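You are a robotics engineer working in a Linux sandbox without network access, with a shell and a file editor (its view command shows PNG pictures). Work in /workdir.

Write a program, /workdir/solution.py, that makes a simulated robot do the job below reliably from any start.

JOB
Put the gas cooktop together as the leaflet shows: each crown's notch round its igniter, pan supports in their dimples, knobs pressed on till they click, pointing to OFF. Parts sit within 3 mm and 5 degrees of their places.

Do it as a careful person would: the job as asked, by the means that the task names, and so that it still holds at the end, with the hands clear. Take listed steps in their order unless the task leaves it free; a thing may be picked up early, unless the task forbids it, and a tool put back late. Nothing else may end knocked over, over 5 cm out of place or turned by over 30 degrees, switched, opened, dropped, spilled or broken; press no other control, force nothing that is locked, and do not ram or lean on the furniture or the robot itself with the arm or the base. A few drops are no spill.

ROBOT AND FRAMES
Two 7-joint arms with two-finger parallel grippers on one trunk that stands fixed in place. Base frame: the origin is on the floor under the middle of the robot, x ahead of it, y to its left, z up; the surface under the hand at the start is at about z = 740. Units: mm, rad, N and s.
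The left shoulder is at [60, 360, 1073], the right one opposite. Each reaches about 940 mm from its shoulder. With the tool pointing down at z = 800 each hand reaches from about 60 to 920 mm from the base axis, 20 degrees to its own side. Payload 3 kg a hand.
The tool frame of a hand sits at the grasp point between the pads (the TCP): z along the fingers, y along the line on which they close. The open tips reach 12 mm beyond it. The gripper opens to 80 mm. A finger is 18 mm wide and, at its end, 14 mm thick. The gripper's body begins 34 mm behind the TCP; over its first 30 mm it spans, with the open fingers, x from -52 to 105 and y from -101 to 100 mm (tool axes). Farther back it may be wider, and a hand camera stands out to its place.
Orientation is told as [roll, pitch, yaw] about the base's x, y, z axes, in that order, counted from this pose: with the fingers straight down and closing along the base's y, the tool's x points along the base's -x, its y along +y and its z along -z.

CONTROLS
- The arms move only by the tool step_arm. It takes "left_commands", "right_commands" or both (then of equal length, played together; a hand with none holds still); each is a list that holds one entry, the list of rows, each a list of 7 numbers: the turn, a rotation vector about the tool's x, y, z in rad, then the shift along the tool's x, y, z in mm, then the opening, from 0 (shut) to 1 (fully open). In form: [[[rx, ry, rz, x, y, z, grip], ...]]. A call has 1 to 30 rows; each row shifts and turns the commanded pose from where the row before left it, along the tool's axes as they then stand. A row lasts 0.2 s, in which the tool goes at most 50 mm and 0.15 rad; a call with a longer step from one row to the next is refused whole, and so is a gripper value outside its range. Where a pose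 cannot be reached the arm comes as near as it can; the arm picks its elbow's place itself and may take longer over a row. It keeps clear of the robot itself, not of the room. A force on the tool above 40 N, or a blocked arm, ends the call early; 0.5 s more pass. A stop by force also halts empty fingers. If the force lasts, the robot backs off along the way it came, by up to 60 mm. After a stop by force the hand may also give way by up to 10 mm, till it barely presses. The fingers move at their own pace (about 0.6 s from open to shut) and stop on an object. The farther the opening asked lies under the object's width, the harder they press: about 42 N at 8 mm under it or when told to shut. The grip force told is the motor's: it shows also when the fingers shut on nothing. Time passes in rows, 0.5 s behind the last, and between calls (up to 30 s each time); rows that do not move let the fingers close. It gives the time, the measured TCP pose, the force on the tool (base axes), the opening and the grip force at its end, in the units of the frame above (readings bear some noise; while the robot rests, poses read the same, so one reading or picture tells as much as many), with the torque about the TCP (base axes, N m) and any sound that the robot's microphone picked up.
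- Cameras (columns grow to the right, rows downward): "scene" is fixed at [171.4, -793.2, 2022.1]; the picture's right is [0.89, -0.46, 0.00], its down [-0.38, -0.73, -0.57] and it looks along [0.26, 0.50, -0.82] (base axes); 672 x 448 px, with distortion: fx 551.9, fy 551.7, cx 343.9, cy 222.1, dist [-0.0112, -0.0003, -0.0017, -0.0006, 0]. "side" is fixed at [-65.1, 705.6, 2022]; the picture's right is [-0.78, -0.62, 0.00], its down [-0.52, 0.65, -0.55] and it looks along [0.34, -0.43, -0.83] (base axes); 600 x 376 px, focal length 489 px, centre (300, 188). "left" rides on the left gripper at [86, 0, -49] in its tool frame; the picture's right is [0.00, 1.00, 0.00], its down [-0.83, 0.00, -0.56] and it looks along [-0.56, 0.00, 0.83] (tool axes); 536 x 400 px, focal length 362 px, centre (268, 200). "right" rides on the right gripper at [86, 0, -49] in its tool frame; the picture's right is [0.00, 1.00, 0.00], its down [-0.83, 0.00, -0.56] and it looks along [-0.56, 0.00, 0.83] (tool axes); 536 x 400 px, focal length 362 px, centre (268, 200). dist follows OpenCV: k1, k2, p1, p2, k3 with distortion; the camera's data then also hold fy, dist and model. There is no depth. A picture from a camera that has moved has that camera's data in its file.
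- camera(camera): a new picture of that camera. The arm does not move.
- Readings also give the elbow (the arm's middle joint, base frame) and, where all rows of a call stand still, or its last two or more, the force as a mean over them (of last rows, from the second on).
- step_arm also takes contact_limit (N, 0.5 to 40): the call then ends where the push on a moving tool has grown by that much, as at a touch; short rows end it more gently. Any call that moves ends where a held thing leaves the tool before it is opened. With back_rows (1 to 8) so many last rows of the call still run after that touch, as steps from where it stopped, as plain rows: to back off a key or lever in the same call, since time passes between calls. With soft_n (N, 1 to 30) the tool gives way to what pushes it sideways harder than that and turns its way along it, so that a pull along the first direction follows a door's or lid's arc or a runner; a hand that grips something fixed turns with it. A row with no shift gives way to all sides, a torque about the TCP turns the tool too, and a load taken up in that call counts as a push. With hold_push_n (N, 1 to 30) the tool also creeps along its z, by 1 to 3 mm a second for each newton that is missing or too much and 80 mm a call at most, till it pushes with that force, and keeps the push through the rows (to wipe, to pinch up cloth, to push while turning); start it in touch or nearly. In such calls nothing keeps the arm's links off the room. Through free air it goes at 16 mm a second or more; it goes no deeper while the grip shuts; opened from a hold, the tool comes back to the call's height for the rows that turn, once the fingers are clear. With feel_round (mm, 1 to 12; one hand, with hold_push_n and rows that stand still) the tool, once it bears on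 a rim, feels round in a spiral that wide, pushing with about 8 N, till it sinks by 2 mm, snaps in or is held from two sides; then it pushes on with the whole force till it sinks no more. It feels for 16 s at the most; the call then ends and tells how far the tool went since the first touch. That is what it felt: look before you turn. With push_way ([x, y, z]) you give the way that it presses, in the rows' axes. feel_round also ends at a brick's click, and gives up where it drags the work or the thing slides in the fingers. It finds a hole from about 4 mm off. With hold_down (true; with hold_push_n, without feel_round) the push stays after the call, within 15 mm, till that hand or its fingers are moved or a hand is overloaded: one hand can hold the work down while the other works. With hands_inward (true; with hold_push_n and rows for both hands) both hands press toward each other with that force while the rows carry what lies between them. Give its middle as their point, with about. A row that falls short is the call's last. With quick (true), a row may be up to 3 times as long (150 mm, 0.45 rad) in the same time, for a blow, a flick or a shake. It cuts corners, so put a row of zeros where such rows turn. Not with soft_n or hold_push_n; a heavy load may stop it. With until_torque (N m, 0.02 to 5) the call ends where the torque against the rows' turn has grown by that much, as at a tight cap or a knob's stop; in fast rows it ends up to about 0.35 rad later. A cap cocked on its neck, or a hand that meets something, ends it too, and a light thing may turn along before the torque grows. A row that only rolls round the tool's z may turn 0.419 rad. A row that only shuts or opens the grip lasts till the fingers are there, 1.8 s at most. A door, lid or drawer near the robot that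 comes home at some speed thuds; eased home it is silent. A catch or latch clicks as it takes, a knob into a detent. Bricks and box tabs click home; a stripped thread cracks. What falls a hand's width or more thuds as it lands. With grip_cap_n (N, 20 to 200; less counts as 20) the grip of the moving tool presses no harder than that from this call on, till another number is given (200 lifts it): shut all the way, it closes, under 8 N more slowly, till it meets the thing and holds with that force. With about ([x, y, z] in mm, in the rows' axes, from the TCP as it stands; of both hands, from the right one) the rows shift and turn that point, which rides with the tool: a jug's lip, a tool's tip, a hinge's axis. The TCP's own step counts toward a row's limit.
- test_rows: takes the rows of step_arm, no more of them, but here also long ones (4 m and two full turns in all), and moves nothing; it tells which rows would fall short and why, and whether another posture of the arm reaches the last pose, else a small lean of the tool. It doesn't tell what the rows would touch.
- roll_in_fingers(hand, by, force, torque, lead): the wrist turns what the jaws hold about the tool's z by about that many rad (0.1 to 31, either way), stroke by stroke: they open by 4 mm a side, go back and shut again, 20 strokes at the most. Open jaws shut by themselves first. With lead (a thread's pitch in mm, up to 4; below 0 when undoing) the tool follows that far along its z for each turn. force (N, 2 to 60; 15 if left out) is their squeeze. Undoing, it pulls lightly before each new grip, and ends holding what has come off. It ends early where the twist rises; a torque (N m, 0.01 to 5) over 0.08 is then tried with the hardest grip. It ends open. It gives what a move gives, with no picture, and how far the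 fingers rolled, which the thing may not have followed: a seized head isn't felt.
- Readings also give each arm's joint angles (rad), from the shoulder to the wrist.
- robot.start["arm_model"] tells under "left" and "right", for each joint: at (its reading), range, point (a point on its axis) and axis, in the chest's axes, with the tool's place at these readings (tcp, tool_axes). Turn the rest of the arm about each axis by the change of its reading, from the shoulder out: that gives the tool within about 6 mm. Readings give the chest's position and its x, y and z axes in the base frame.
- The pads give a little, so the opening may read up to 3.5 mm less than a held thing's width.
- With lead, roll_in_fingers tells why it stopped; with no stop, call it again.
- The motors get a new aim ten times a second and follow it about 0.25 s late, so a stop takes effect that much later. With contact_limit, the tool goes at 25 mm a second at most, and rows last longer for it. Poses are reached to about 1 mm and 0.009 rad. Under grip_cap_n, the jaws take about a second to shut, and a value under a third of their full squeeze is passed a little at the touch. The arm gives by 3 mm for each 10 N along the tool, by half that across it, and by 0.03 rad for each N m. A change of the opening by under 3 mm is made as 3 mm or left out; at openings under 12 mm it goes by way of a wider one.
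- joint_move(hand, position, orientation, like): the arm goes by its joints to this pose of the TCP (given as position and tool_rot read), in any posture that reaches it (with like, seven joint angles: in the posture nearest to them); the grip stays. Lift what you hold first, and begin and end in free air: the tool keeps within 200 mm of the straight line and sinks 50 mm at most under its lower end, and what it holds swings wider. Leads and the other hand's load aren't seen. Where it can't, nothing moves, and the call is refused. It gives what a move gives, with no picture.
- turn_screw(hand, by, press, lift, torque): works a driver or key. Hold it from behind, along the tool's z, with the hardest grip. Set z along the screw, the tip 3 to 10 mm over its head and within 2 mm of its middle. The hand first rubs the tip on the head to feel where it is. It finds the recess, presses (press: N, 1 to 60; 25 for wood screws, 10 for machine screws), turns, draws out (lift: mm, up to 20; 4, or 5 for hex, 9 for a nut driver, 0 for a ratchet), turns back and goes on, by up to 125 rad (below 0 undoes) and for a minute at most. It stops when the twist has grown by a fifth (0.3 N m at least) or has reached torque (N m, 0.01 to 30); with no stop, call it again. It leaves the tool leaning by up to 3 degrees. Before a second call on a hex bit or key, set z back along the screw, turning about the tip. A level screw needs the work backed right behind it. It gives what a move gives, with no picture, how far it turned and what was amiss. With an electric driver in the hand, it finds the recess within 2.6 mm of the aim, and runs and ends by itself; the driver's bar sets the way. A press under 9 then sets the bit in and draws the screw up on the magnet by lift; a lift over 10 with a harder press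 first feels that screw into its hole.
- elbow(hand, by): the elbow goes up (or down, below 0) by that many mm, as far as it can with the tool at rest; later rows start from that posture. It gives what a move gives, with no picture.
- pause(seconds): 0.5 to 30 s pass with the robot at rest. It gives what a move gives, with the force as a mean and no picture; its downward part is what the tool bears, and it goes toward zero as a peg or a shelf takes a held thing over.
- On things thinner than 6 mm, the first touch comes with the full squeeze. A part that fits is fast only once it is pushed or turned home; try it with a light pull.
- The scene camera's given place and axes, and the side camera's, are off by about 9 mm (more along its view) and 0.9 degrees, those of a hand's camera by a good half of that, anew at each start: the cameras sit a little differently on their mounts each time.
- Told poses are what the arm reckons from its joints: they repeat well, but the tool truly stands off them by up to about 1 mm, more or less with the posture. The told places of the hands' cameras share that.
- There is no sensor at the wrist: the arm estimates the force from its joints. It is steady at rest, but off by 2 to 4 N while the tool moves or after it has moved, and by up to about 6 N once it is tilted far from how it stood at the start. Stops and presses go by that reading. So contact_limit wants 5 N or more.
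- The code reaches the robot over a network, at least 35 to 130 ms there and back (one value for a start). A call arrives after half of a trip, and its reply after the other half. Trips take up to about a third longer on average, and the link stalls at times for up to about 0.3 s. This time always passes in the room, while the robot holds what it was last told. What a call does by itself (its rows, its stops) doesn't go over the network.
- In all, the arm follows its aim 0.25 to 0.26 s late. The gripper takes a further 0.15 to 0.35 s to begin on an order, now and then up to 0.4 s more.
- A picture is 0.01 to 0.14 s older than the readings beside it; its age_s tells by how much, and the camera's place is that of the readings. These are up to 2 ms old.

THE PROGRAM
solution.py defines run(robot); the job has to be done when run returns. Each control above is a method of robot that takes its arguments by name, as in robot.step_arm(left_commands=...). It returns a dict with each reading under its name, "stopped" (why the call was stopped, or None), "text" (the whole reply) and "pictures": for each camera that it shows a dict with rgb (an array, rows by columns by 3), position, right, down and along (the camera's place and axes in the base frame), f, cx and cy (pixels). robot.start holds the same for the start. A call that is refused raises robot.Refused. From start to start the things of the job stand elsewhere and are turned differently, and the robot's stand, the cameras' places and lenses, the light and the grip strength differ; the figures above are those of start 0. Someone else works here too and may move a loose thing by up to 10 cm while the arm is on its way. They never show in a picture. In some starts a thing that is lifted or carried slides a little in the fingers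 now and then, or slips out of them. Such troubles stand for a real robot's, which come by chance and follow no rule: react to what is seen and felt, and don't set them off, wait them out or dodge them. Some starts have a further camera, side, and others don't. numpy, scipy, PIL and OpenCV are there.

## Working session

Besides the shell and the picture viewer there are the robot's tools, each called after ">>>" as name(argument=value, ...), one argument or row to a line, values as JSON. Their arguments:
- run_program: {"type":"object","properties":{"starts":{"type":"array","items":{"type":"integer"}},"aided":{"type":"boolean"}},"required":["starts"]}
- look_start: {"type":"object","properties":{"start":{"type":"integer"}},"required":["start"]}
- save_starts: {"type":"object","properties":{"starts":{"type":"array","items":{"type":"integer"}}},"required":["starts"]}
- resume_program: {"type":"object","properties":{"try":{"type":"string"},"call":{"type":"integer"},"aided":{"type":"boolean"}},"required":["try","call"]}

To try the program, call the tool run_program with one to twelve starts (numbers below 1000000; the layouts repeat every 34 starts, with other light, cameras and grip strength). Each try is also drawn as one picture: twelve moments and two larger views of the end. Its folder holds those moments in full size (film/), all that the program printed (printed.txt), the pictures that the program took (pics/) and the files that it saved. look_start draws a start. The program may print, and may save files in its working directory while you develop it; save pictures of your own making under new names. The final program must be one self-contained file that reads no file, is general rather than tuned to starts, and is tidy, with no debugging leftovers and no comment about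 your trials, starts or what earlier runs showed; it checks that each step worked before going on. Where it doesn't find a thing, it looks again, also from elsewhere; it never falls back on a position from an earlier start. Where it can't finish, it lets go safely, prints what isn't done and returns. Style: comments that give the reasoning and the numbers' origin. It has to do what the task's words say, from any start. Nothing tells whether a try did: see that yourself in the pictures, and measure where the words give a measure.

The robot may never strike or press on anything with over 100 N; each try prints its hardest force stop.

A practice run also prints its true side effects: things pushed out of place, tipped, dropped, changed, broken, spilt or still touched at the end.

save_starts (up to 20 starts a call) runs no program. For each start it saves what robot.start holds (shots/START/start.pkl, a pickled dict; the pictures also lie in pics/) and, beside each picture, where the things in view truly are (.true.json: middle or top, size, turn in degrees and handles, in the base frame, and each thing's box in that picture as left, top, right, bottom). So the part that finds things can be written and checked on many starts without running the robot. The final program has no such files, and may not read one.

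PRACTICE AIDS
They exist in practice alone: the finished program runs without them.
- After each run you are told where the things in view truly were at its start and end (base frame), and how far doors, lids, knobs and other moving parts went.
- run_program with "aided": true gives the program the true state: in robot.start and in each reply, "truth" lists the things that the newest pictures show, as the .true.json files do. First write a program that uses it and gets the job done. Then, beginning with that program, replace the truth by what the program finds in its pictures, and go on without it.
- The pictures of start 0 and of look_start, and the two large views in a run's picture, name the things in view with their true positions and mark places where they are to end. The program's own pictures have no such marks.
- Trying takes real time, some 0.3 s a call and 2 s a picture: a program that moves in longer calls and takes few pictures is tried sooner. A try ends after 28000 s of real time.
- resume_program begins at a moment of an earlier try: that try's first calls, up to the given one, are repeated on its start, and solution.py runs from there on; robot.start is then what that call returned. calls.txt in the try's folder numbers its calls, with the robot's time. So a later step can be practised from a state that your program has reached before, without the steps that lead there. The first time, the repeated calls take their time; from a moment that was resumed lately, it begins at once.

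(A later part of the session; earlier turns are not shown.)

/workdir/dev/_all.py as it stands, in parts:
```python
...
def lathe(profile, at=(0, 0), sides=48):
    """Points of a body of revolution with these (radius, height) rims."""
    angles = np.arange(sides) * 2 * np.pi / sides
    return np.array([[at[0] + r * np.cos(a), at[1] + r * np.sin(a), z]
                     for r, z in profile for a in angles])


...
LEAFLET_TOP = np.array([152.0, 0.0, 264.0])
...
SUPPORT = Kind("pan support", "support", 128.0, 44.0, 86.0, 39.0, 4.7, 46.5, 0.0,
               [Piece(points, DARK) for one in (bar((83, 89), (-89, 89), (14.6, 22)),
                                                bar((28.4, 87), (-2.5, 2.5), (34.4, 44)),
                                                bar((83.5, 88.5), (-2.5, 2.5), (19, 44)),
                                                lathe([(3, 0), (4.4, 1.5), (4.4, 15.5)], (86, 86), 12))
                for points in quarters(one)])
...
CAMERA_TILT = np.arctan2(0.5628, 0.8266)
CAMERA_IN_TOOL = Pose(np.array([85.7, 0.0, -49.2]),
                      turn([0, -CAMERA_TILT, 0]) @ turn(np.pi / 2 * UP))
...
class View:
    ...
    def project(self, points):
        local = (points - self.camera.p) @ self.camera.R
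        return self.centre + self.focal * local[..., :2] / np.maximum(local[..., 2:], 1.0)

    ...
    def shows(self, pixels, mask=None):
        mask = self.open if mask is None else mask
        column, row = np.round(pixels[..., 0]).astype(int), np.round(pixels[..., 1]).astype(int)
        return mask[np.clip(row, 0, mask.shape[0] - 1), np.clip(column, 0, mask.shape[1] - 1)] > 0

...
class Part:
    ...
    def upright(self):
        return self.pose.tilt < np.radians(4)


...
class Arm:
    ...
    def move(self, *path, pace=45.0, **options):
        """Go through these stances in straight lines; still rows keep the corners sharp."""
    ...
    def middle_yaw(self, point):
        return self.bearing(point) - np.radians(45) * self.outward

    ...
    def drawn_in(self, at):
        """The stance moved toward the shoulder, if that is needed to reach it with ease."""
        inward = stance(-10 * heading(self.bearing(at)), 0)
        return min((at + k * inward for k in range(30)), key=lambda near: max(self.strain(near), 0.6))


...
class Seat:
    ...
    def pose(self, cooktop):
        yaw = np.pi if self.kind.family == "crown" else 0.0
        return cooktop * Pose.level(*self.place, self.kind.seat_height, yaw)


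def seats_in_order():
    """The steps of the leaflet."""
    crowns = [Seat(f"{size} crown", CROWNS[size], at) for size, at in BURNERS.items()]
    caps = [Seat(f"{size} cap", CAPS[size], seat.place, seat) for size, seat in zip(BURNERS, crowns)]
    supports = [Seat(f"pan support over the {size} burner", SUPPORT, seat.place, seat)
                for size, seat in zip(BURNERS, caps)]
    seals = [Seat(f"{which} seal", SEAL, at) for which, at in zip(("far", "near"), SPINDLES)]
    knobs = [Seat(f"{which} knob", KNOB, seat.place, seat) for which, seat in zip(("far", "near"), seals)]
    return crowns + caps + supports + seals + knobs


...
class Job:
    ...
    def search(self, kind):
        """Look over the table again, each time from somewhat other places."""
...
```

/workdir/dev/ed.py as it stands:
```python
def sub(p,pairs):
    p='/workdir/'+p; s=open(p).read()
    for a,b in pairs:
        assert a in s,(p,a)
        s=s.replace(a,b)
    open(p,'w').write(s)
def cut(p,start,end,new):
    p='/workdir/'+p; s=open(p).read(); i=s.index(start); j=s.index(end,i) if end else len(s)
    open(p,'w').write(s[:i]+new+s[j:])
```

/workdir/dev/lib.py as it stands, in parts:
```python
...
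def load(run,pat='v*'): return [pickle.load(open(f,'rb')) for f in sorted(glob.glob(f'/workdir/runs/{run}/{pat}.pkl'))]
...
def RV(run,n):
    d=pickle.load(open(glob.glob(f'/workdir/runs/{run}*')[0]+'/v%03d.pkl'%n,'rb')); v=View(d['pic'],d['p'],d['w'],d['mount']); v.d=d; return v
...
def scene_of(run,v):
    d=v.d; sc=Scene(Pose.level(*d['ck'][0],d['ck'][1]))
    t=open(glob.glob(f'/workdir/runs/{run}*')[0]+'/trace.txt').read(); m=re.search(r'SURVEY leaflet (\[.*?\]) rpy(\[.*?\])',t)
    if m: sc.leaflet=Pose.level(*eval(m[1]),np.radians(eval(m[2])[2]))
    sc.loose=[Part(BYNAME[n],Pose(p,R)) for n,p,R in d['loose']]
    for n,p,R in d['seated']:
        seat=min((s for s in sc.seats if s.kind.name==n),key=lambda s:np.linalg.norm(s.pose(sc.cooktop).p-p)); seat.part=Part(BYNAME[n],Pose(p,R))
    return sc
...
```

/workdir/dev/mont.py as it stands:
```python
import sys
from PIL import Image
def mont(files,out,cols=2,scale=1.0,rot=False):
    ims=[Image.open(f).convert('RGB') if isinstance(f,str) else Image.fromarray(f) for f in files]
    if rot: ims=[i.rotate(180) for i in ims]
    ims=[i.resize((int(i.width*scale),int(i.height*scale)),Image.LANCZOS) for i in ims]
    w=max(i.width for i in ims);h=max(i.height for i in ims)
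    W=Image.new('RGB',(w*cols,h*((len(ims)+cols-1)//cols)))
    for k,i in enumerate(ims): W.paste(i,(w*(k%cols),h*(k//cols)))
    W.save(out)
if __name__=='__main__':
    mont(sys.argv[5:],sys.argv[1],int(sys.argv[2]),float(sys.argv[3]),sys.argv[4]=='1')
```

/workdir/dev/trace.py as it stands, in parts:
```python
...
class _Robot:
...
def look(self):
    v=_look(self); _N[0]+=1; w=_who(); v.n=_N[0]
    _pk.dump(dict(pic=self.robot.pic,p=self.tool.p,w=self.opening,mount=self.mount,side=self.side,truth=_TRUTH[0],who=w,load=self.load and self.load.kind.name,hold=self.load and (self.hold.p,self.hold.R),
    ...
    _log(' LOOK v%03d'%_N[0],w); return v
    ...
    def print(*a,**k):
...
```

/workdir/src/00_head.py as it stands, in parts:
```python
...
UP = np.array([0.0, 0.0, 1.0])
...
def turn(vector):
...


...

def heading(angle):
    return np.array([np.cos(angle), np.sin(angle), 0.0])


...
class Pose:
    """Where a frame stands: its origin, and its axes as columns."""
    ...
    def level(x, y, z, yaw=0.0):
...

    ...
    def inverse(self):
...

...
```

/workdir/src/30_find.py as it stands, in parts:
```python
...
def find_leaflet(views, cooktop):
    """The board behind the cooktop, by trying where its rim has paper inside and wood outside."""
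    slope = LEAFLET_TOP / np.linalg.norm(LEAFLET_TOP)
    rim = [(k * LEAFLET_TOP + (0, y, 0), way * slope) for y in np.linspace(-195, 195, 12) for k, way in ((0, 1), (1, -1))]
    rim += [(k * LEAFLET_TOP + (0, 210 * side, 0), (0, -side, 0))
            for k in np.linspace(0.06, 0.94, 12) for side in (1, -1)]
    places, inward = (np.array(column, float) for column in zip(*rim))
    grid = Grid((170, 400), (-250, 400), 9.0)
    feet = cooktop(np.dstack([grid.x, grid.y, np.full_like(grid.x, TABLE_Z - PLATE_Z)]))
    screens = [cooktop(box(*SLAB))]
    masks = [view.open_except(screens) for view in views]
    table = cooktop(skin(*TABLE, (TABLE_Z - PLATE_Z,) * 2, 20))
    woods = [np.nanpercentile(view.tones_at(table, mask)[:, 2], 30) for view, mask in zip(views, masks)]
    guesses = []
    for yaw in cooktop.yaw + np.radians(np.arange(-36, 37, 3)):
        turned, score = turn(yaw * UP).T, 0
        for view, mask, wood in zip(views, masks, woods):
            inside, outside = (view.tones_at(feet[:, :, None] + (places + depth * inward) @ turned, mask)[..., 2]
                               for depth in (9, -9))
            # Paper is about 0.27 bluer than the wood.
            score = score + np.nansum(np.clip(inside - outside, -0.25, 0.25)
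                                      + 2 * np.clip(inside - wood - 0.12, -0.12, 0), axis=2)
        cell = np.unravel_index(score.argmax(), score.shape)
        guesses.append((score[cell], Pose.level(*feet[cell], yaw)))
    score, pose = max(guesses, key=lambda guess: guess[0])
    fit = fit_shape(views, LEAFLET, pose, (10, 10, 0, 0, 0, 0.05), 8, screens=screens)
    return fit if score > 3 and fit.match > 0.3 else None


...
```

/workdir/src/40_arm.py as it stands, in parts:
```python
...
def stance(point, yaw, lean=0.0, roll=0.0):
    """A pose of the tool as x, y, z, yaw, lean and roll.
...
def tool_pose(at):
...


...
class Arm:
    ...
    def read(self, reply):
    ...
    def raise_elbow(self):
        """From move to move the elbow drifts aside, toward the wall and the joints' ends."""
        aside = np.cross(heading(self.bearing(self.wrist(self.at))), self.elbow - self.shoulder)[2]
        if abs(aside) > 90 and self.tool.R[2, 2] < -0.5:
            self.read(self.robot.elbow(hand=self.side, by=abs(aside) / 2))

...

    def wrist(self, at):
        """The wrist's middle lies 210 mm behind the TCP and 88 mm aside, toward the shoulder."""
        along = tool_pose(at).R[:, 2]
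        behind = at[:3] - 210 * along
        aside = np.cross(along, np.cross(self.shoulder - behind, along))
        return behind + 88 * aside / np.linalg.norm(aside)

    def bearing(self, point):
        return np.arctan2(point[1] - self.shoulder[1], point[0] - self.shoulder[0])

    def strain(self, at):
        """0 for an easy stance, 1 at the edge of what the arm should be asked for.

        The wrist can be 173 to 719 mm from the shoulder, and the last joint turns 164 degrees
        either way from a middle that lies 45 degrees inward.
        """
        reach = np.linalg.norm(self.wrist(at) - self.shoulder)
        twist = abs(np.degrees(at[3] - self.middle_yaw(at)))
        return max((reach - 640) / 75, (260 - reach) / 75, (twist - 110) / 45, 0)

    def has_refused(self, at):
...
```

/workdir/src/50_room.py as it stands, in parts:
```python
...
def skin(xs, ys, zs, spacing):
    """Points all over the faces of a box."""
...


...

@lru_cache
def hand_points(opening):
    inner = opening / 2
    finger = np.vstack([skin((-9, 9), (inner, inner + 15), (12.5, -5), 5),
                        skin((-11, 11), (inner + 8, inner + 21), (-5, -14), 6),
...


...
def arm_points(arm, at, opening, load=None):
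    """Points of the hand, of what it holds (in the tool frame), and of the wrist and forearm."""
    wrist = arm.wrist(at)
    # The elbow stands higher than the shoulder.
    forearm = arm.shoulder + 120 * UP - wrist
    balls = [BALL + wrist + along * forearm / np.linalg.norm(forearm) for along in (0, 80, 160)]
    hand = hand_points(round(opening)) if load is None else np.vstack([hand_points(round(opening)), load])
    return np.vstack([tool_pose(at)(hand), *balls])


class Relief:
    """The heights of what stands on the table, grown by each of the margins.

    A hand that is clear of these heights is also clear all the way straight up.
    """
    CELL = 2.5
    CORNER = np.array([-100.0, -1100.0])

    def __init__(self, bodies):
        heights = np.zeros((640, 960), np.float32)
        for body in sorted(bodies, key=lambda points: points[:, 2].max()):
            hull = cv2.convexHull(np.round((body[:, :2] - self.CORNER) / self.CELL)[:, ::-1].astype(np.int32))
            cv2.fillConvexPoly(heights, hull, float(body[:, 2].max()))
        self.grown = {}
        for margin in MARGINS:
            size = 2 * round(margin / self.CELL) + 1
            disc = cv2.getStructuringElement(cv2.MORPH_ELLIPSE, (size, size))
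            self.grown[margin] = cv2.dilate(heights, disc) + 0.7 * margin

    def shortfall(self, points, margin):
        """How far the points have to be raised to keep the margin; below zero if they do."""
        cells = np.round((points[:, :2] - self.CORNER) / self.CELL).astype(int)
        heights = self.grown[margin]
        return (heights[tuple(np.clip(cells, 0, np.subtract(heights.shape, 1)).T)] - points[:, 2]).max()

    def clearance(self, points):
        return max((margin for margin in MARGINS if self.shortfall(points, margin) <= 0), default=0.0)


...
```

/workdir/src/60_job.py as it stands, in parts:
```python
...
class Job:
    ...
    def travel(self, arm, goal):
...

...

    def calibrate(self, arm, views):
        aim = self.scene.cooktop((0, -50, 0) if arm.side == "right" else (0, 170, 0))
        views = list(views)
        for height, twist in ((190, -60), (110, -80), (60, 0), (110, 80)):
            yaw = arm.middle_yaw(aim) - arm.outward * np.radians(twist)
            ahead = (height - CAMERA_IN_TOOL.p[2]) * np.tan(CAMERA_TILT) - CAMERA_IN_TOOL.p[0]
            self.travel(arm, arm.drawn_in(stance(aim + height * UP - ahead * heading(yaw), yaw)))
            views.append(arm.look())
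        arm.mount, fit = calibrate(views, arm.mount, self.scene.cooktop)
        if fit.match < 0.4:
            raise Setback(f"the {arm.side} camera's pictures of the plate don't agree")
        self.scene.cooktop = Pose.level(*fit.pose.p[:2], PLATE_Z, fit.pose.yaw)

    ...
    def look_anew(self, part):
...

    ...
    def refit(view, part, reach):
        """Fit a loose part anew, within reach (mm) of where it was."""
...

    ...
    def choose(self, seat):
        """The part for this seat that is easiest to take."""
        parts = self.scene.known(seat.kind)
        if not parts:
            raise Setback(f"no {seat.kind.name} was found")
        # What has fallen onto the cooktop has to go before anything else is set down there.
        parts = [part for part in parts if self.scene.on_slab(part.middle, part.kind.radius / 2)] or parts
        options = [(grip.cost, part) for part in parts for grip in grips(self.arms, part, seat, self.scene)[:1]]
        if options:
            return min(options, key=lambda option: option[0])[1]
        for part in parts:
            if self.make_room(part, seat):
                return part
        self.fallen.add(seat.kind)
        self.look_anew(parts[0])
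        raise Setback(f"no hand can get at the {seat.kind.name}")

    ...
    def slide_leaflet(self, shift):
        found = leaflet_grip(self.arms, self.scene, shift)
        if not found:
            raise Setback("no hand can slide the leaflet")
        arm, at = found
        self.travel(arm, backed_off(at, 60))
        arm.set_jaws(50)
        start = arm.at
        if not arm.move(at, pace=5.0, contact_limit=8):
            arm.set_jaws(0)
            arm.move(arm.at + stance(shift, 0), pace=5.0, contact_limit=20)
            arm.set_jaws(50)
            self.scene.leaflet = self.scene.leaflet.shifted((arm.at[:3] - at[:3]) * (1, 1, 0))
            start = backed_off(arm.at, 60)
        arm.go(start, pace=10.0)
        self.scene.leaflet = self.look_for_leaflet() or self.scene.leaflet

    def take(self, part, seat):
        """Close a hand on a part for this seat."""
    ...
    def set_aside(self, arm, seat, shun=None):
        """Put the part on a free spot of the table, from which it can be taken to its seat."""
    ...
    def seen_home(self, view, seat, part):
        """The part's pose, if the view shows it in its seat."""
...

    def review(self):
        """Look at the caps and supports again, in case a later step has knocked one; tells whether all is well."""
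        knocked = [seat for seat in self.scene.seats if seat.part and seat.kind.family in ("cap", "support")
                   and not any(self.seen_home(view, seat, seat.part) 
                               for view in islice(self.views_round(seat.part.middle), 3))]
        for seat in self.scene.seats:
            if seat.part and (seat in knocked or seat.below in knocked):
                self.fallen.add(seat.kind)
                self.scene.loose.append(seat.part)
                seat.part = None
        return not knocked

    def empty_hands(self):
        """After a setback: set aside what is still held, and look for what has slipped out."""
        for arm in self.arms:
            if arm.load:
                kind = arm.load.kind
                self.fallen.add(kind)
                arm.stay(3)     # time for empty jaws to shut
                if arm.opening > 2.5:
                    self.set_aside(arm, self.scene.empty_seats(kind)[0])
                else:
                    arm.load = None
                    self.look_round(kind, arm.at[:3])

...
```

View /workdir/v/m.png

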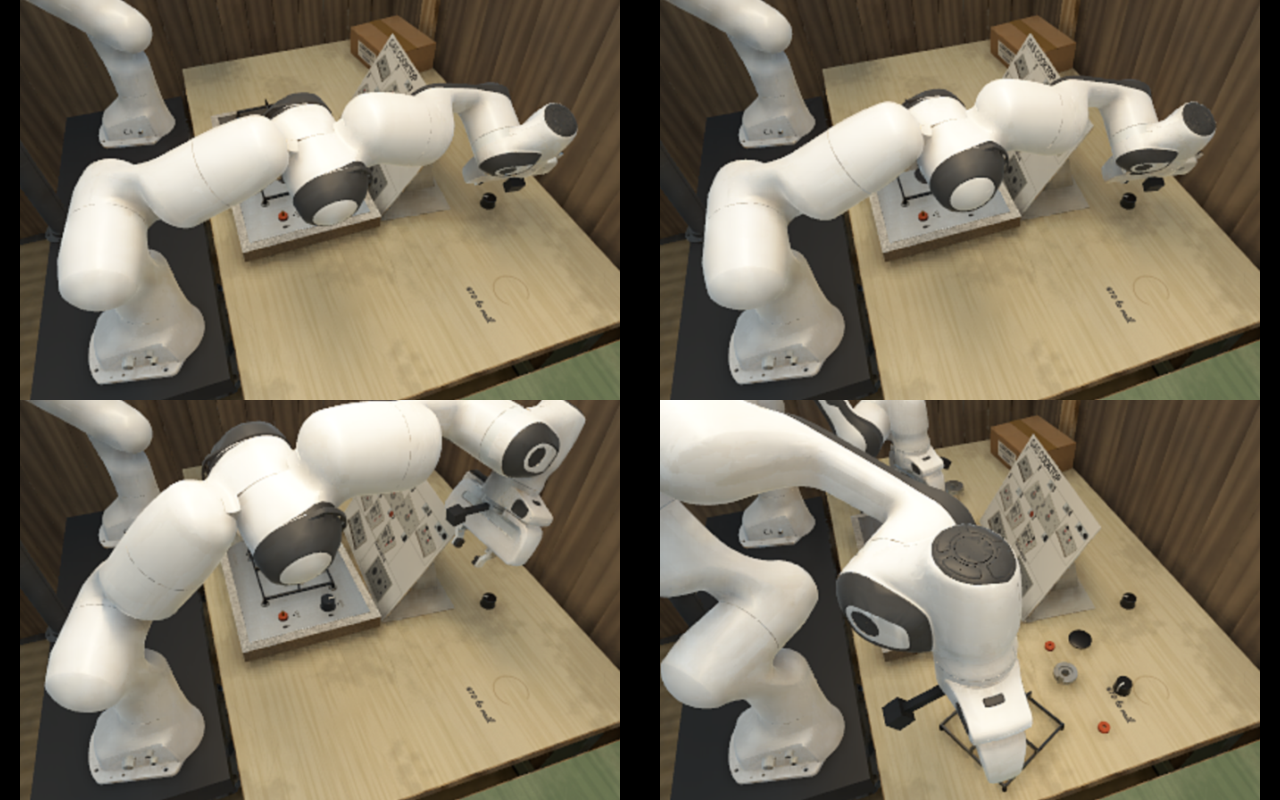

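```bash
cd /workdir && python -c "
import cv2,numpy as np,glob
fs=['start0/pics/000_side.png','start0/pics/000_scene.png']+sorted(glob.glob('runs/025_start101/pics/000_s*.png'))
a=[cv2.resize(cv2.imread(f),(640,420)) for f in fs]
im=np.vstack([np.hstack(a[:2]),np.hstack(a[2:4])]); cv2.imwrite('v/m.png',im)
"; cat dev/t_plan.py
```

```text
import sys; sys.path.insert(0,'/workdir/dev')
from lib import *
np.set_printoptions(precision=0,suppress=True,linewidth=200)
LF=pickle.load(open('/workdir/dev/lf.pkl','rb'))
class Rb: start=pickle.load(open(sorted(glob.glob('/workdir/shots/*/start.pkl'))[0],'rb'))
def mkscene(s):
    c=CK[s][2]; sc=Scene(Pose.level(*c.p[:2],790,c.yaw)); l=LF[s]; sc.leaflet=Pose(l.p,l.R) if hasattr(l,'R') else Pose.level(*l[0],l[1])
    sc.loose=[Part(KIND[t['name']],truth_pose(t)) for t in TR[s] if t['name'] in KIND]
    return sc
def route(arm,goal,sc,lowest):
    t=time.time(); p=next(routes(arm,goal,Relief(sc.bodies()),lowest),None); arm.at=goal
    return 'NOROUTE' if p is None else 'z%d'%max(a[2] for a in p[:4])
if __name__=='__main__':
  for s in map(int,sys.argv[1:]):
    t0=time.time(); sc=mkscene(s); arms=[Arm(Rb,'right'),Arm(Rb,'left')]; out=[]
    for a in arms: a.at=stance((330,480*a.outward,900),0)
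    for seat in sc.seats:
        for k in range(3):
            opts=[(g,p) for p in sc.loose if p.kind is seat.kind for g in grips(arms,p,seat,sc)[:1]]
            if not opts: out.append(f'{seat.name}: NOGRIP'); break
            g,p=min(opts,key=lambda o:o[0].cost); a=g.arm
            a.grip=a.opening=gaping(p.kind); r1=route(a,raised(g.at,70),sc,870); a.at=g.at
            a.load=p; a.hold=squared(p.kind,tool_pose(g.at).inverse()*p.pose); sc.loose.remove(p); a.grip=a.opening=p.kind.grip_width
            if g.direct:
                c,pose,at=best_setting(a,p.kind,a.hold,like_poses(p.kind,seat.pose(sc.cooktop)),sc.relief_round(p.kind,seat.pose(sc.cooktop).p))
                r2=route(a,raised(at,30),sc,800+p.kind.grip_height); a.at=raised(at,50); a.load=None; p.pose=pose; seat.part=p
                if g.cost>11 or 'NO' in r1+r2 or max(int(r[1:]) for r in (r1,r2) if r[0]=='z')>(1000 if 'crown' in seat.name else 900): out.append(f'{seat.name}: {a.side} cost {g.cost:.0f} {r1} {r2}')
                break
            st=staging_stance(a,arms,seat,sc)
            if st is None: out.append(f'{seat.name}: NOSTAGE'); a.load=None; break
            r2=route(a,raised(st,30),sc,800+p.kind.grip_height); a.load=None; q=tool_pose(st)*a.hold; p.pose=Pose.level(*q(p.kind.middle)[:2],740,q.yaw); sc.loose.append(p)
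            out.append(f'{seat.name}: stage {a.side[0]} {np.degrees(g.at[3:]).round()} c{g.cost:.0f} {r1} {r2}')
    print(s,'%.0fs'%(time.time()-t0),' | '.join(out),flush=True)
```

View /workdir/v/m.png

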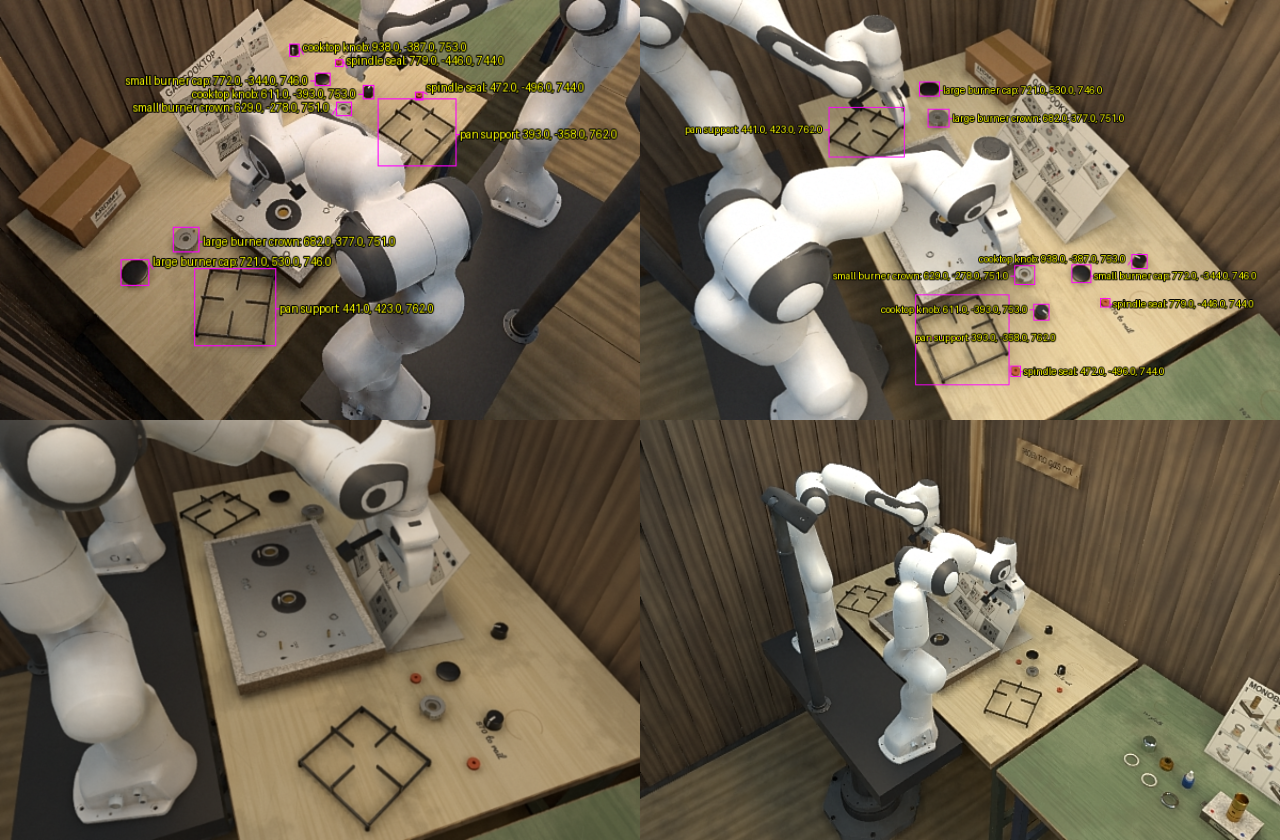

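```bash
cd /workdir && cp -r src /tmp/src_025 && python - <<'E'
import sys; sys.path.insert(0,'dev')
from ed import *
cut('src/40_arm.py','    def wrist(self, at):','    def bearing(self, point):','''    def wrist(self, at):
        """The wrist's frame, with z back along the forearm and y along the hinge, inward.

        It lies 210 mm behind the TCP and 88 mm aside.  The elbow is taken to stand upright,
        327 mm from the shoulder and 393 mm from the wrist; the forearm aims 0.21 rad over it.
        """
        along = tool_pose(at).R[:, 2]
        behind = at[:3] - 210 * along
        forearm = self.shoulder - behind
        for _ in range(2):
            hinge = unit(np.cross(along, forearm))
            wrist = behind + 88 * np.cross(hinge, along)
            back = self.shoulder - wrist
            reach = np.linalg.norm(back)
            rise = np.arccos(np.clip((reach ** 2 + 393 ** 2 - 327 ** 2) / (2 * 393 * reach), -1, 1)) + 0.21
            forearm = turn(rise * unit(np.cross(back, UP))) @ back / reach
        hinge = -self.outward * unit(np.cross(along, forearm))
        return Pose(wrist, np.column_stack([np.cross(hinge, forearm), hinge, forearm]))

''')
sub('src/40_arm.py',[("heading(self.bearing(self.wrist(self.at)))","heading(self.bearing(self.wrist(self.at).p))"),
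("np.linalg.norm(self.wrist(at) - self.shoulder)","np.linalg.norm(self.wrist(at).p - self.shoulder)")])
sub('src/00_head.py',[('def heading(angle):','''def unit(vector):
    return vector / np.linalg.norm(vector)


def heading(angle):''')])
cut('src/50_room.py','BALL = ','\n\n@lru_cache\ndef hand_points','''# The forearm in the wrist's frame: the motor on the hinge, the strut on its inward side, and the barrel.
FOREARM = np.vstack([lathe([(54, y) for y in np.linspace(-58, 130, 14)], sides=20)[:, (0, 2, 1)],
                     skin((-42, 42), (60, 122), (20, 170), 16),
                     lathe([(60, z) for z in range(170, 310, 20)], sides=20)])
''')
cut('src/50_room.py','    wrist = arm.wrist(at)\n','\n\nclass Relief','''    hand = hand_points(round(opening)) if load is None else np.vstack([hand_points(round(opening)), load])
    return np.vstack([tool_pose(at)(hand), arm.wrist(at)(FOREARM)])
''')
sub('src/30_find.py',[("LEAFLET_TOP / np.linalg.norm(LEAFLET_TOP)","unit(LEAFLET_TOP)")])
E
cat > dev/t_fore.py <<'E'
import sys; sys.path.insert(0,'/workdir/dev')
from lib import *
class Rb: start=pickle.load(open('/workdir/shots/0/start.pkl','rb'))
arms={'l':Arm(Rb,'left'),'r':Arm(Rb,'right')}
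slope=unit(LEAFLET_TOP); L=np.linalg.norm(LEAFLET_TOP); nrm=np.cross(slope,(0,1,0))
def dist(pts,leaf):
    q=leaf.inverse()(pts); u=q@slope; return np.sqrt((np.maximum(np.maximum(u-L,-u),0))**2+np.maximum(np.abs(q[:,1])-210,0)**2+(q@nrm)**2).min()
rows=[]
for f in sorted(glob.glob('/workdir/runs/02[35]*/trace.txt')):
    t=open(f).read(); m=re.search(r'SURVEY leaflet (\[.*?\]) rpy(\[.*?\])',t)
    if not m or 'SLID' in t: continue
    leaf=Pose.level(*eval(m[1]),np.radians(eval(m[2])[2]))
    for l in t.split('\n'):
        m=re.search(r'#(\d+) (\w+) ([lr]) \d+ .*?(\[[^\]]*\]) (\[[^\]]*\]) f .* e (\[[^\]]*\])',l)
        if not m: continue
        p,r,e=eval(m[4]),np.radians(eval(m[5])),np.array(eval(m[6])); a=arms[m[3]]
        at=stance(p,r[2],-r[1],r[0]); W=a.wrist(at)
        rows.append((dist(W(FOREARM),leaf),f.split('/')[-2],m[1],m[2],m[3],p,np.round(np.degrees(r)).tolist(),round(np.linalg.norm(e-W.p)),'BLOCKED' if 'blocked' in l else ''))
rows.sort(key=lambda r:r[0])
print('blocked',np.round([r[0] for r in rows if r[-1]]))
seen=set()
for r in rows:
    if r[0]<40 and (r[1],r[3],r[-1]) not in seen: seen.add((r[1],r[3],r[-1])); print('%.0f'%r[0],*r[1:])
print(np.percentile([r[7] for r in rows],[0,1,10,50,90,99,100]))
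E
python dev/t_fore.py
```

```text
blocked [0. 0. 0. 0. 0. 0. 0. 0. 0. 0. 0. 0. 1. 1. 1. 1. 1. 1. 1. 1. 1. 1. 1. 1.
 1. 1. 2. 2. 2. 3. 4. 4. 4. 4. 5. 7. 8. 9.]
0 025_start91 284 take r [832.8, -322.2, 832.7] [0.0, 0.0, -16.0] 392 
0 025_start101 531 close_on r [865.9, -259.7, 786.3] [2.0, 25.0, -100.0] 392 BLOCKED
0 025_start101 595 close_on r [865.1, -260.4, 781.7] [2.0, 24.0, -100.0] 391 
0 025_start91 279 close_on r [832.9, -322.0, 833.1] [0.0, 0.0, -16.0] 392 
0 025_start91 248 close_on r [832.8, -322.0, 825.9] [0.0, 0.0, -7.0] 392 BLOCKED
3 025_start91 290 clasp r [833.0, -321.5, 763.0] [0.0, 0.0, -17.0] 392 
5 025_start101 408 take r [858.5, -259.8, 835.3] [0.0, 16.0, -100.0] 393 
27 023_start74 294 close_on r [885.6, -137.0, 761.8] [-8.0, -23.0, 65.0] 391 
28 023_start74 295 clasp r [885.7, -136.8, 764.4] [-8.0, -23.0, 65.0] 391 
37 023_start89 231 close_on r [886.0, -200.5, 758.2] [-5.0, -16.0, 55.0] 392 
37 023_start89 232 clasp r [886.0, -200.5, 758.3] [-5.0, -16.0, 55.0] 392 
[389.   390.   390.   391.   394.   406.12 456.  ]
```

```bash
cd /workdir && python - <<'E'
import sys; sys.path.insert(0,'dev')
from lib import *
ims=[]
for n in (75,76,77,78,89):
    v=RV('025_start91',n); sc=scene_of('025_start91',v); seat=sc.seats[2 if n!=78 else 3]
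    im=cv2.resize((255*(v.rgb/255)**.7).astype(np.uint8),None,fx=4,fy=4,interpolation=cv2.INTER_CUBIC)
    c=(v.project(seat.pose(sc.cooktop).p)*4).astype(int); r=230 if n<80 else 400
    ims.append(cv2.resize(np.ascontiguousarray(im[max(c[1]-r,0):c[1]+r,max(c[0]-r,0):c[0]+r][::-1,::-1]),(420,420)))
mont(ims,'v/m.png',3,1)
E
for f in runs/02[35]*/trace.txt; do echo -n "$(echo $f | cut -d/ -f2): "; awk '/SEATED near knob/{s=1} s&&/fit seen_home/{printf "%s/%s ",$4,$5}' $f; echo; done
```

```text
023_start68: m0.53/n79 m0.70/n78 m0.59/n62 m0.72/n743 m0.75/n739 
023_start69: m0.96/n78 m0.85/n59 m0.77/n766 m0.75/n774 
023_start70: 
023_start71: m0.88/n83 m0.94/n61 m0.74/n770 m0.89/n740 
023_start72: m0.59/n81 m0.76/n63 m0.74/n761 m0.76/n750 
023_start73: m0.69/n83 m0.71/n64 m0.81/n761 m0.74/n772 
023_start74: m0.91/n80 m0.86/n60 m0.61/n767 m0.61/n756 m0.63/n750 
023_start75: m0.59/n81 m0.76/n63 m0.58/n752 m0.63/n751 m0.59/n758 m0.64/n755 
023_start88: m0.79/n82 m0.89/n67 m0.75/n783 m0.78/n772 
023_start89: m0.95/n82 m0.91/n64 m0.83/n779 m0.82/n771 
023_start90: m0.72/n83 m0.59/n63 m0.75/n773 m0.78/n757 
023_start98: m0.54/n78 m0.73/n79 m0.64/n60 m0.76/n745 m0.75/n742 
025_start100: m0.37/n84 m0.68/n83 m0.69/n63 m0.72/n770 m0.73/n741 
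025_start101: 
025_start104: m0.86/n80 m0.95/n62 m0.79/n761 m0.85/n759 
025_start106: m0.90/n83 m0.87/n64 m0.78/n750 m0.79/n747 
025_start91: m0.28/n76 m0.47/n81 m0.16/n80 m0.23/n62 m0.61/n62 m0.68/n749 m0.75/n740 m0.74/n197 m0.95/n785 m0.23/n78 m0.46/n79 m0.17/n80 m0.25/n63 m0.58/n63 m0.70/n752 m0.77/n760 
025_start92: m0.78/n80 m0.59/n57 m0.75/n758 m0.71/n680 
025_start93: m0.65/n80 m0.72/n61 m0.78/n749 m0.74/n746 
025_start94: m0.81/n78 m0.78/n62 m0.74/n751 m0.73/n753 
025_start95: m0.73/n79 m0.69/n59 m0.64/n753 m0.72/n761 
025_start96: m0.87/n76 m0.80/n59 m0.74/n735 m0.75/n722 m0.72/n725 
025_start97: m0.85/n77 m0.65/n58 m0.76/n748 m0.82/n738 
025_start99: m0.84/n83 m0.86/n62 m0.77/n756 m0.77/n744 
```

View /workdir/v/m.png

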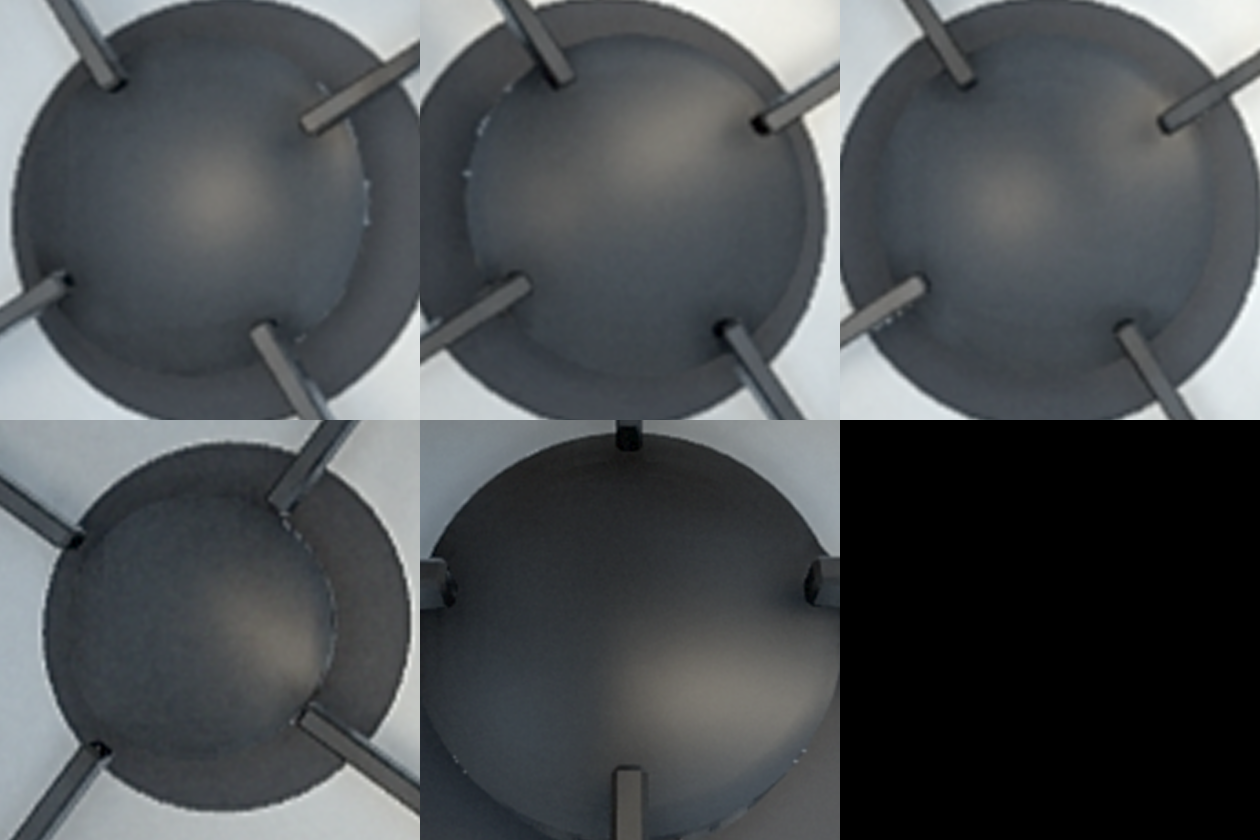

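```bash
cd /workdir && cat > dev/stats.py <<'E'
import sys,glob,re,collections,numpy as np
D=collections.defaultdict(list)
for f in sorted(sum([glob.glob(f'/workdir/runs/{p}*/trace.txt') for p in sys.argv[1:]],[])):
    buf=[]
    for l in open(f):
        m=re.search(r'LOOK v(\d+) (\w+)',l)
        if m: who=m[2]; n=m[1]; first=True
        m=re.search(r'fit (\w+) m([\d.]+) n(\d+)',l)
        if m and who in('watch','close_on','line_up','inspect'):
            if m[1]=='refit' and not first: continue
            if m[1]=='refit': first=False
            buf.append((who+':'+m[1],float(m[2]),f.split('/')[-2],n))
        if 'PRINT' in l: buf=[]
        m=re.search(r'SEATED (.*?) \[',l)
        if m:
            fam=[k for k in('crown','cap','support','seal','knob') if k in m[1]][0]
            for b in buf: D[fam,b[0]].append(b[1:])
            buf=[]
for k in sorted(D):
    v=sorted(D[k]); print(k,len(v),np.percentile([a[0] for a in v],[5,25,50]).round(2),' '.join('%.2f(%s/%s)'%(a[0],a[1].replace('_start',':'),a[2]) for a in v[:3]))
E
python dev/stats.py 018 023 025
```

```text
('cap', 'close_on:refit') 72 [0.36 0.49 0.59] 0.31(025:106/034) 0.32(018:46/032) 0.35(023:70/054)
('cap', 'inspect:inspect') 22 [0.74 0.78 0.82] 0.73(018:51/033) 0.74(018:46/030) 0.75(018:51/042)
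('cap', 'inspect:plate_in') 70 [0.96 0.98 0.99] 0.87(025:91/085) 0.94(023:72/036) 0.95(025:106/037)
('cap', 'inspect:seen_home') 48 [0.74 0.78 0.81] 0.73(025:93/032) 0.74(023:74/034) 0.74(025:91/085)
('cap', 'line_up:check_hold') 109 [0.34 0.65 0.81] 0.18(025:94/029) 0.22(025:95/034) 0.25(025:94/029)
('cap', 'line_up:plate_in') 97 [0.99 1.   1.  ] 0.95(018:46/034) 0.96(025:104/038) 0.97(023:88/035)
('cap', 'watch:refit') 72 [0.71 0.83 0.86] 0.56(023:75/031) 0.66(018:50/028) 0.67(025:104/031)
('crown', 'close_on:refit') 75 [0.58 0.74 0.81] 0.32(023:89/024) 0.48(025:104/026) 0.49(018:43/019)
('crown', 'inspect:inspect') 22 [0.77 0.8  0.82] 0.73(018:42/022) 0.77(018:50/023) 0.77(018:53/022)
('crown', 'inspect:plate_in') 69 [0.95 0.99 0.99] 0.91(023:88/028) 0.94(023:98/026) 0.95(018:45/030)
('crown', 'inspect:seen_home') 47 [0.72 0.8  0.83] 0.63(025:94/021) 0.67(023:75/025) 0.72(023:88/023)
('crown', 'line_up:check_hold') 108 [0.61 0.72 0.75] 0.18(023:88/026) 0.25(023:89/031) 0.59(023:90/020)
('crown', 'line_up:plate_in') 106 [0.99 1.   1.  ] 0.97(018:45/029) 0.97(023:88/026) 0.98(023:88/027)
('crown', 'watch:refit') 84 [0.67 0.79 0.83] 0.08(018:47/022) 0.51(023:89/023) 0.54(023:89/022)
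('crown', 'watch:watch') 60 [0.65 0.74 0.78] 0.51(023:89/023) 0.54(023:89/022) 0.64(023:75/018)
('knob', 'close_on:refit') 84 [0.52 0.66 0.74] 0.43(023:88/072) 0.45(023:89/070) 0.48(025:93/063)
('knob', 'inspect:inspect') 22 [0.9  0.93 0.94] 0.88(018:50/068) 0.90(018:43/069) 0.92(018:46/063)
('knob', 'inspect:plate_in') 68 [0.75 0.8  0.86] 0.70(025:94/067) 0.71(018:43/069) 0.73(025:94/061)
('knob', 'inspect:seen_home') 46 [0.9  0.93 0.94] 0.87(023:88/074) 0.87(025:106/066) 0.90(023:69/057)
('knob', 'line_up:check_hold') 97 [0.73 0.8  0.86] 0.60(018:43/064) 0.67(018:43/063) 0.71(018:53/068)
('knob', 'line_up:plate_in') 97 [0.66 0.75 0.82] 0.59(025:94/060) 0.64(025:93/064) 0.64(025:96/058)
('knob', 'watch:refit') 86 [0.7  0.82 0.87] 0.51(025:93/062) 0.62(018:43/061) 0.63(023:89/069)
('knob', 'watch:watch') 59 [0.77 0.86 0.88] 0.59(025:93/062) 0.70(023:89/069) 0.74(023:88/075)
('seal', 'close_on:refit') 82 [0.74 0.97 0.99] 0.02(018:49/052) 0.48(018:46/050) 0.59(025:94/047)
('seal', 'inspect:inspect') 22 [0.91 0.93 0.94] 0.91(018:43/052) 0.91(018:43/060) 0.92(018:44/055)
('seal', 'inspect:plate_in') 69 [0.67 0.74 0.79] 0.63(023:88/063) 0.67(025:93/050) 0.67(025:94/051)
('seal', 'inspect:seen_home') 47 [0.85 0.88 0.89] 0.83(023:71/049) 0.84(025:91/045) 0.85(023:98/052)
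('seal', 'line_up:check_hold') 96 [0.72 0.81 0.88] 0.57(023:88/061) 0.68(025:93/049) 0.68(025:94/056)
('seal', 'line_up:plate_in') 96 [0.62 0.72 0.81] 0.54(018:43/058) 0.55(018:43/059) 0.58(025:96/053)
('seal', 'watch:refit') 87 [0.96 1.   1.  ] 0.02(018:49/053) 0.83(025:94/052) 0.85(023:73/051)
('support', 'close_on:refit') 70 [0.57 0.71 0.81] 0.39(018:46/038) 0.52(018:43/045) 0.55(025:94/042)
('support', 'inspect:inspect') 22 [0.86 0.95 0.96] 0.81(018:43/047) 0.86(018:42/043) 0.89(018:51/051)
('support', 'inspect:plate_in') 70 [0.95 0.98 0.99] 0.91(025:91/041) 0.93(023:88/049) 0.95(018:42/043)
('support', 'inspect:seen_home') 48 [0.76 0.83 0.94] 0.74(025:94/045) 0.76(023:89/052) 0.76(023:90/047)
('support', 'line_up:check_hold') 95 [0.65 0.78 0.84] 0.56(023:89/046) 0.57(023:89/047) 0.58(023:90/046)
('support', 'line_up:plate_in') 95 [0.99 1.   1.  ] 0.97(018:49/045) 0.98(018:43/042) 0.98(023:71/043)
('support', 'watch:refit') 80 [0.69 0.82 0.87] 0.60(018:46/037) 0.67(018:46/036) 0.67(025:97/041)
```

```bash
cd /workdir && python - <<'E'
import sys; sys.path.insert(0,'dev')
from ed import *
cut('src/50_room.py','# The forearm in the wrist','\n\n@lru_cache\ndef hand_points','''# The forearm in the wrist's frame: the motor on the hinge, the strut on its inward side, and the
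# barrel.  Each is 8 mm oversize, since the elbow doesn't always stand upright.
FOREARM = np.vstack([lathe([(62, y) for y in np.linspace(-66, 138, 15)], sides=24)[:, (0, 2, 1)],
                     skin((-50, 50), (60, 130), (20, 170), 16),
                     lathe([(68, z) for z in range(170, 310, 20)], sides=24)])
''')
cut('src/60_job.py','    def calibrate(self, arm, views):','        arm.mount, fit = calibrate','''    def look_at(self, arm, aim, height, twist):
        """A close view from an upright hand at this height over the aim, with its wrist turned (degrees)."""
        yaw = arm.middle_yaw(aim) - arm.outward * np.radians(twist)
        ahead = (height - CAMERA_IN_TOOL.p[2]) * np.tan(CAMERA_TILT) - CAMERA_IN_TOOL.p[0]
        self.travel(arm, arm.drawn_in(stance(aim + height * UP - ahead * heading(yaw), yaw)))
        return arm.look()

    def calibrate(self, arm, views):
        aim = self.scene.cooktop((0, -50, 0) if arm.side == "right" else (0, 170, 0))
        views = views + [self.look_at(arm, aim, *how) for how in ((190, -60), (110, -80), (60, 0), (110, 80))]
''')
cut('src/60_job.py','    def review(self):','    def empty_hands(self):','''    def still_home(self, seat):
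        # From straight above, a black cap doesn't stand out against the black disc beneath it.
        aim = seat.part.middle
        arm = min(self.arms, key=lambda arm: np.linalg.norm(aim - arm.shoulder))
        return any(self.seen_home(self.look_at(arm, aim, 870 + 20 - aim[2], twist), seat, seat.part)
                   for twist in (-45, 15, -100))

    def unseat(self, seat):
        part, seat.part = seat.part, None
        self.scene.loose.append(part)
        self.fallen.add(part.kind)
        return part

    def review(self):
        """Look at the burners again, in case a later step has knocked one; tells whether all is well."""
        well = True
        for seat in self.scene.seats:
            if seat.kind is SUPPORT and seat.part:
                if not self.still_home(seat.below):
                    well, support = False, self.unseat(seat)
                    self.unseat(seat.below)
                    self.set_aside(self.take(support, seat).arm, seat)
                elif not self.still_home(seat):
                    well = False
                    self.unseat(seat)
        return well

''')
sub('src/60_job.py',[("870 + 20 - aim[2]","80"),
('''        arm.move(at, pace=5.0, contact_limit=8)
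        seen = self.refit(arm.look(), part, 3) if visible else part
        # In the hand's shadow less of the outline shows.
        if arm.at[2] < at[2] + 2.5 and seen.match > 0.3 and np.linalg.norm(seen.middle - part.middle) < 3:
''','''        arm.move(at, pace=5.0, contact_limit=8)
        seen = self.refit(arm.look(), part, 3) if visible else part
        # In the hand's shadow less of the outline shows.
        still = seen.match > 0.2 and np.linalg.norm(seen.middle - part.middle) < 3
        if still and arm.at[2] > at[2] + 2.5:
            arm.refused.append(at)
        elif still:
'''),
('''        self.fallen.add(seat.kind)
        self.look_anew(parts[0])
''','''        for arm in self.arms:
            arm.refused.clear()
        self.fallen.add(seat.kind)
        self.look_anew(parts[0])
''')])
E
python dev/build.py dev/trace.py; (python dev/t_plan.py $(seq 0 16) > /tmp/p1.txt 2>&1 & python dev/t_plan.py $(seq 17 33) > /tmp/p2.txt 2>&1; wait); cat /tmp/p1.txt /tmp/p2.txt | sed 's/pan support over the/sup/g' | cut -c1-330
```

```text
1965 lines
0 8s near knob: stage r [178. -40.   0.] c23 z870 z843
1 8s near knob: stage r [53. 23.  0.] c20 z870 z823
2 16s small crown: left cost 11 z870 z847 | near seal: NOGRIP | near knob: stage r [69. 23.  0.] c18 z870 z823
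3 5s 
4 14s small crown: stage r [-10.   8.   0.] c17 z900 z820 | sup small burner: left cost 11 z875 z892 | near knob: stage r [64. 23.  0.] c19 z870 z823
5 21s near seal: stage r [ 9. -8.  5.] c24 z870 z821 | far knob: stage r [77. 23.  0.] c20 z870 z823 | near knob: stage r [182. -40.   0.] c22 z870 z845
6 15s near seal: stage r [-1. 23.  0.] c18 z870 z814 | near knob: stage r [59. 23. -8.] c25 z870 z823
7 9s large crown: stage l [-69.   0.   0.] c20 z900 z820 | near seal: stage r [51. 23.  0.] c23 z870 z814
8 9s near seal: stage r [60. 23.  0.] c27 z870 z814
9 8s small cap: stage r [ 1. 23.  0.] c17 z870 z815 | near seal: right cost 12 z870 z834
10 10s near seal: stage r [ 2. -8.  0.] c22 z870 z824
11 10s large crown: left cost 12 z900 z845 | near knob: stage r [184. -40.   0.] c21 z870 z854
12 7s near seal: stage r [45. 23.  0.] c21 z870 z814
13 5s 
14 13s near knob: stage r [82. 23. -8.] c25 z876 z823
15 5s 
16 10s near seal: stage r [-8. 16.  0.] c17 z870 z814 | near knob: stage r [161. -16.   0.] c17 z870 z823
17 12s small crown: stage r [99.  0.  0.] c22 z900 z822 | near knob: stage r [194. -24.   0.] c18 z870 z823
18 8s near knob: stage r [10. 16.  0.] c17 z870 z823
19 8s near knob: stage r [35. 16.  0.] c17 z870 z823
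20 5s 
21 10s near seal: stage r [68. 23. -5.] c24 z870 z814
22 10s small crown: stage r [179.   0.   0.] c22 z900 z822 | near seal: stage r [ 2. 23.  0.] c18 z870 z814
23 14s near seal: stage r [109.  23.   0.] c20 z870 z818 | near knob: stage r [-97. -40.   0.] c22 z870 z823
24 8s near seal: right cost 11 z870 z834 | near knob: stage r [-17.  23.   0.] c18 z870 z823
25 11s small crown: stage r [183. -32.   0.] c19 z900 z820 | near seal: stage r [62. 16.  0.] c17 z870 z814
26 16s far seal: stage r [180.  16.   0.] c18 z886 z836 | near seal: stage r [70. 23.  0.] c20 z870 z818 | near knob: stage r [-16.  16.   0.] c17 z870 z823
27 9s near seal: stage r [ 6. -8.  0.] c22 z870 z822
28 11s small crown: stage r [77.  0.  0.] c22 z900 z820 | near knob: stage r [183. -16.   0.] c17 z873 z823
29 10s large cap: stage l [-163.  -32.    0.] c19 z870 z815 | far seal: right cost 11 z886 z834 | near seal: stage r [194. -40.   0.] c21 z870 z814
30 13s near seal: NOGRIP
31 6s sup small burner: right cost 11 z875 z873
32 4s 
33 9s near knob: stage r [-100.  -45.    0.] c22 z1034 z823
```

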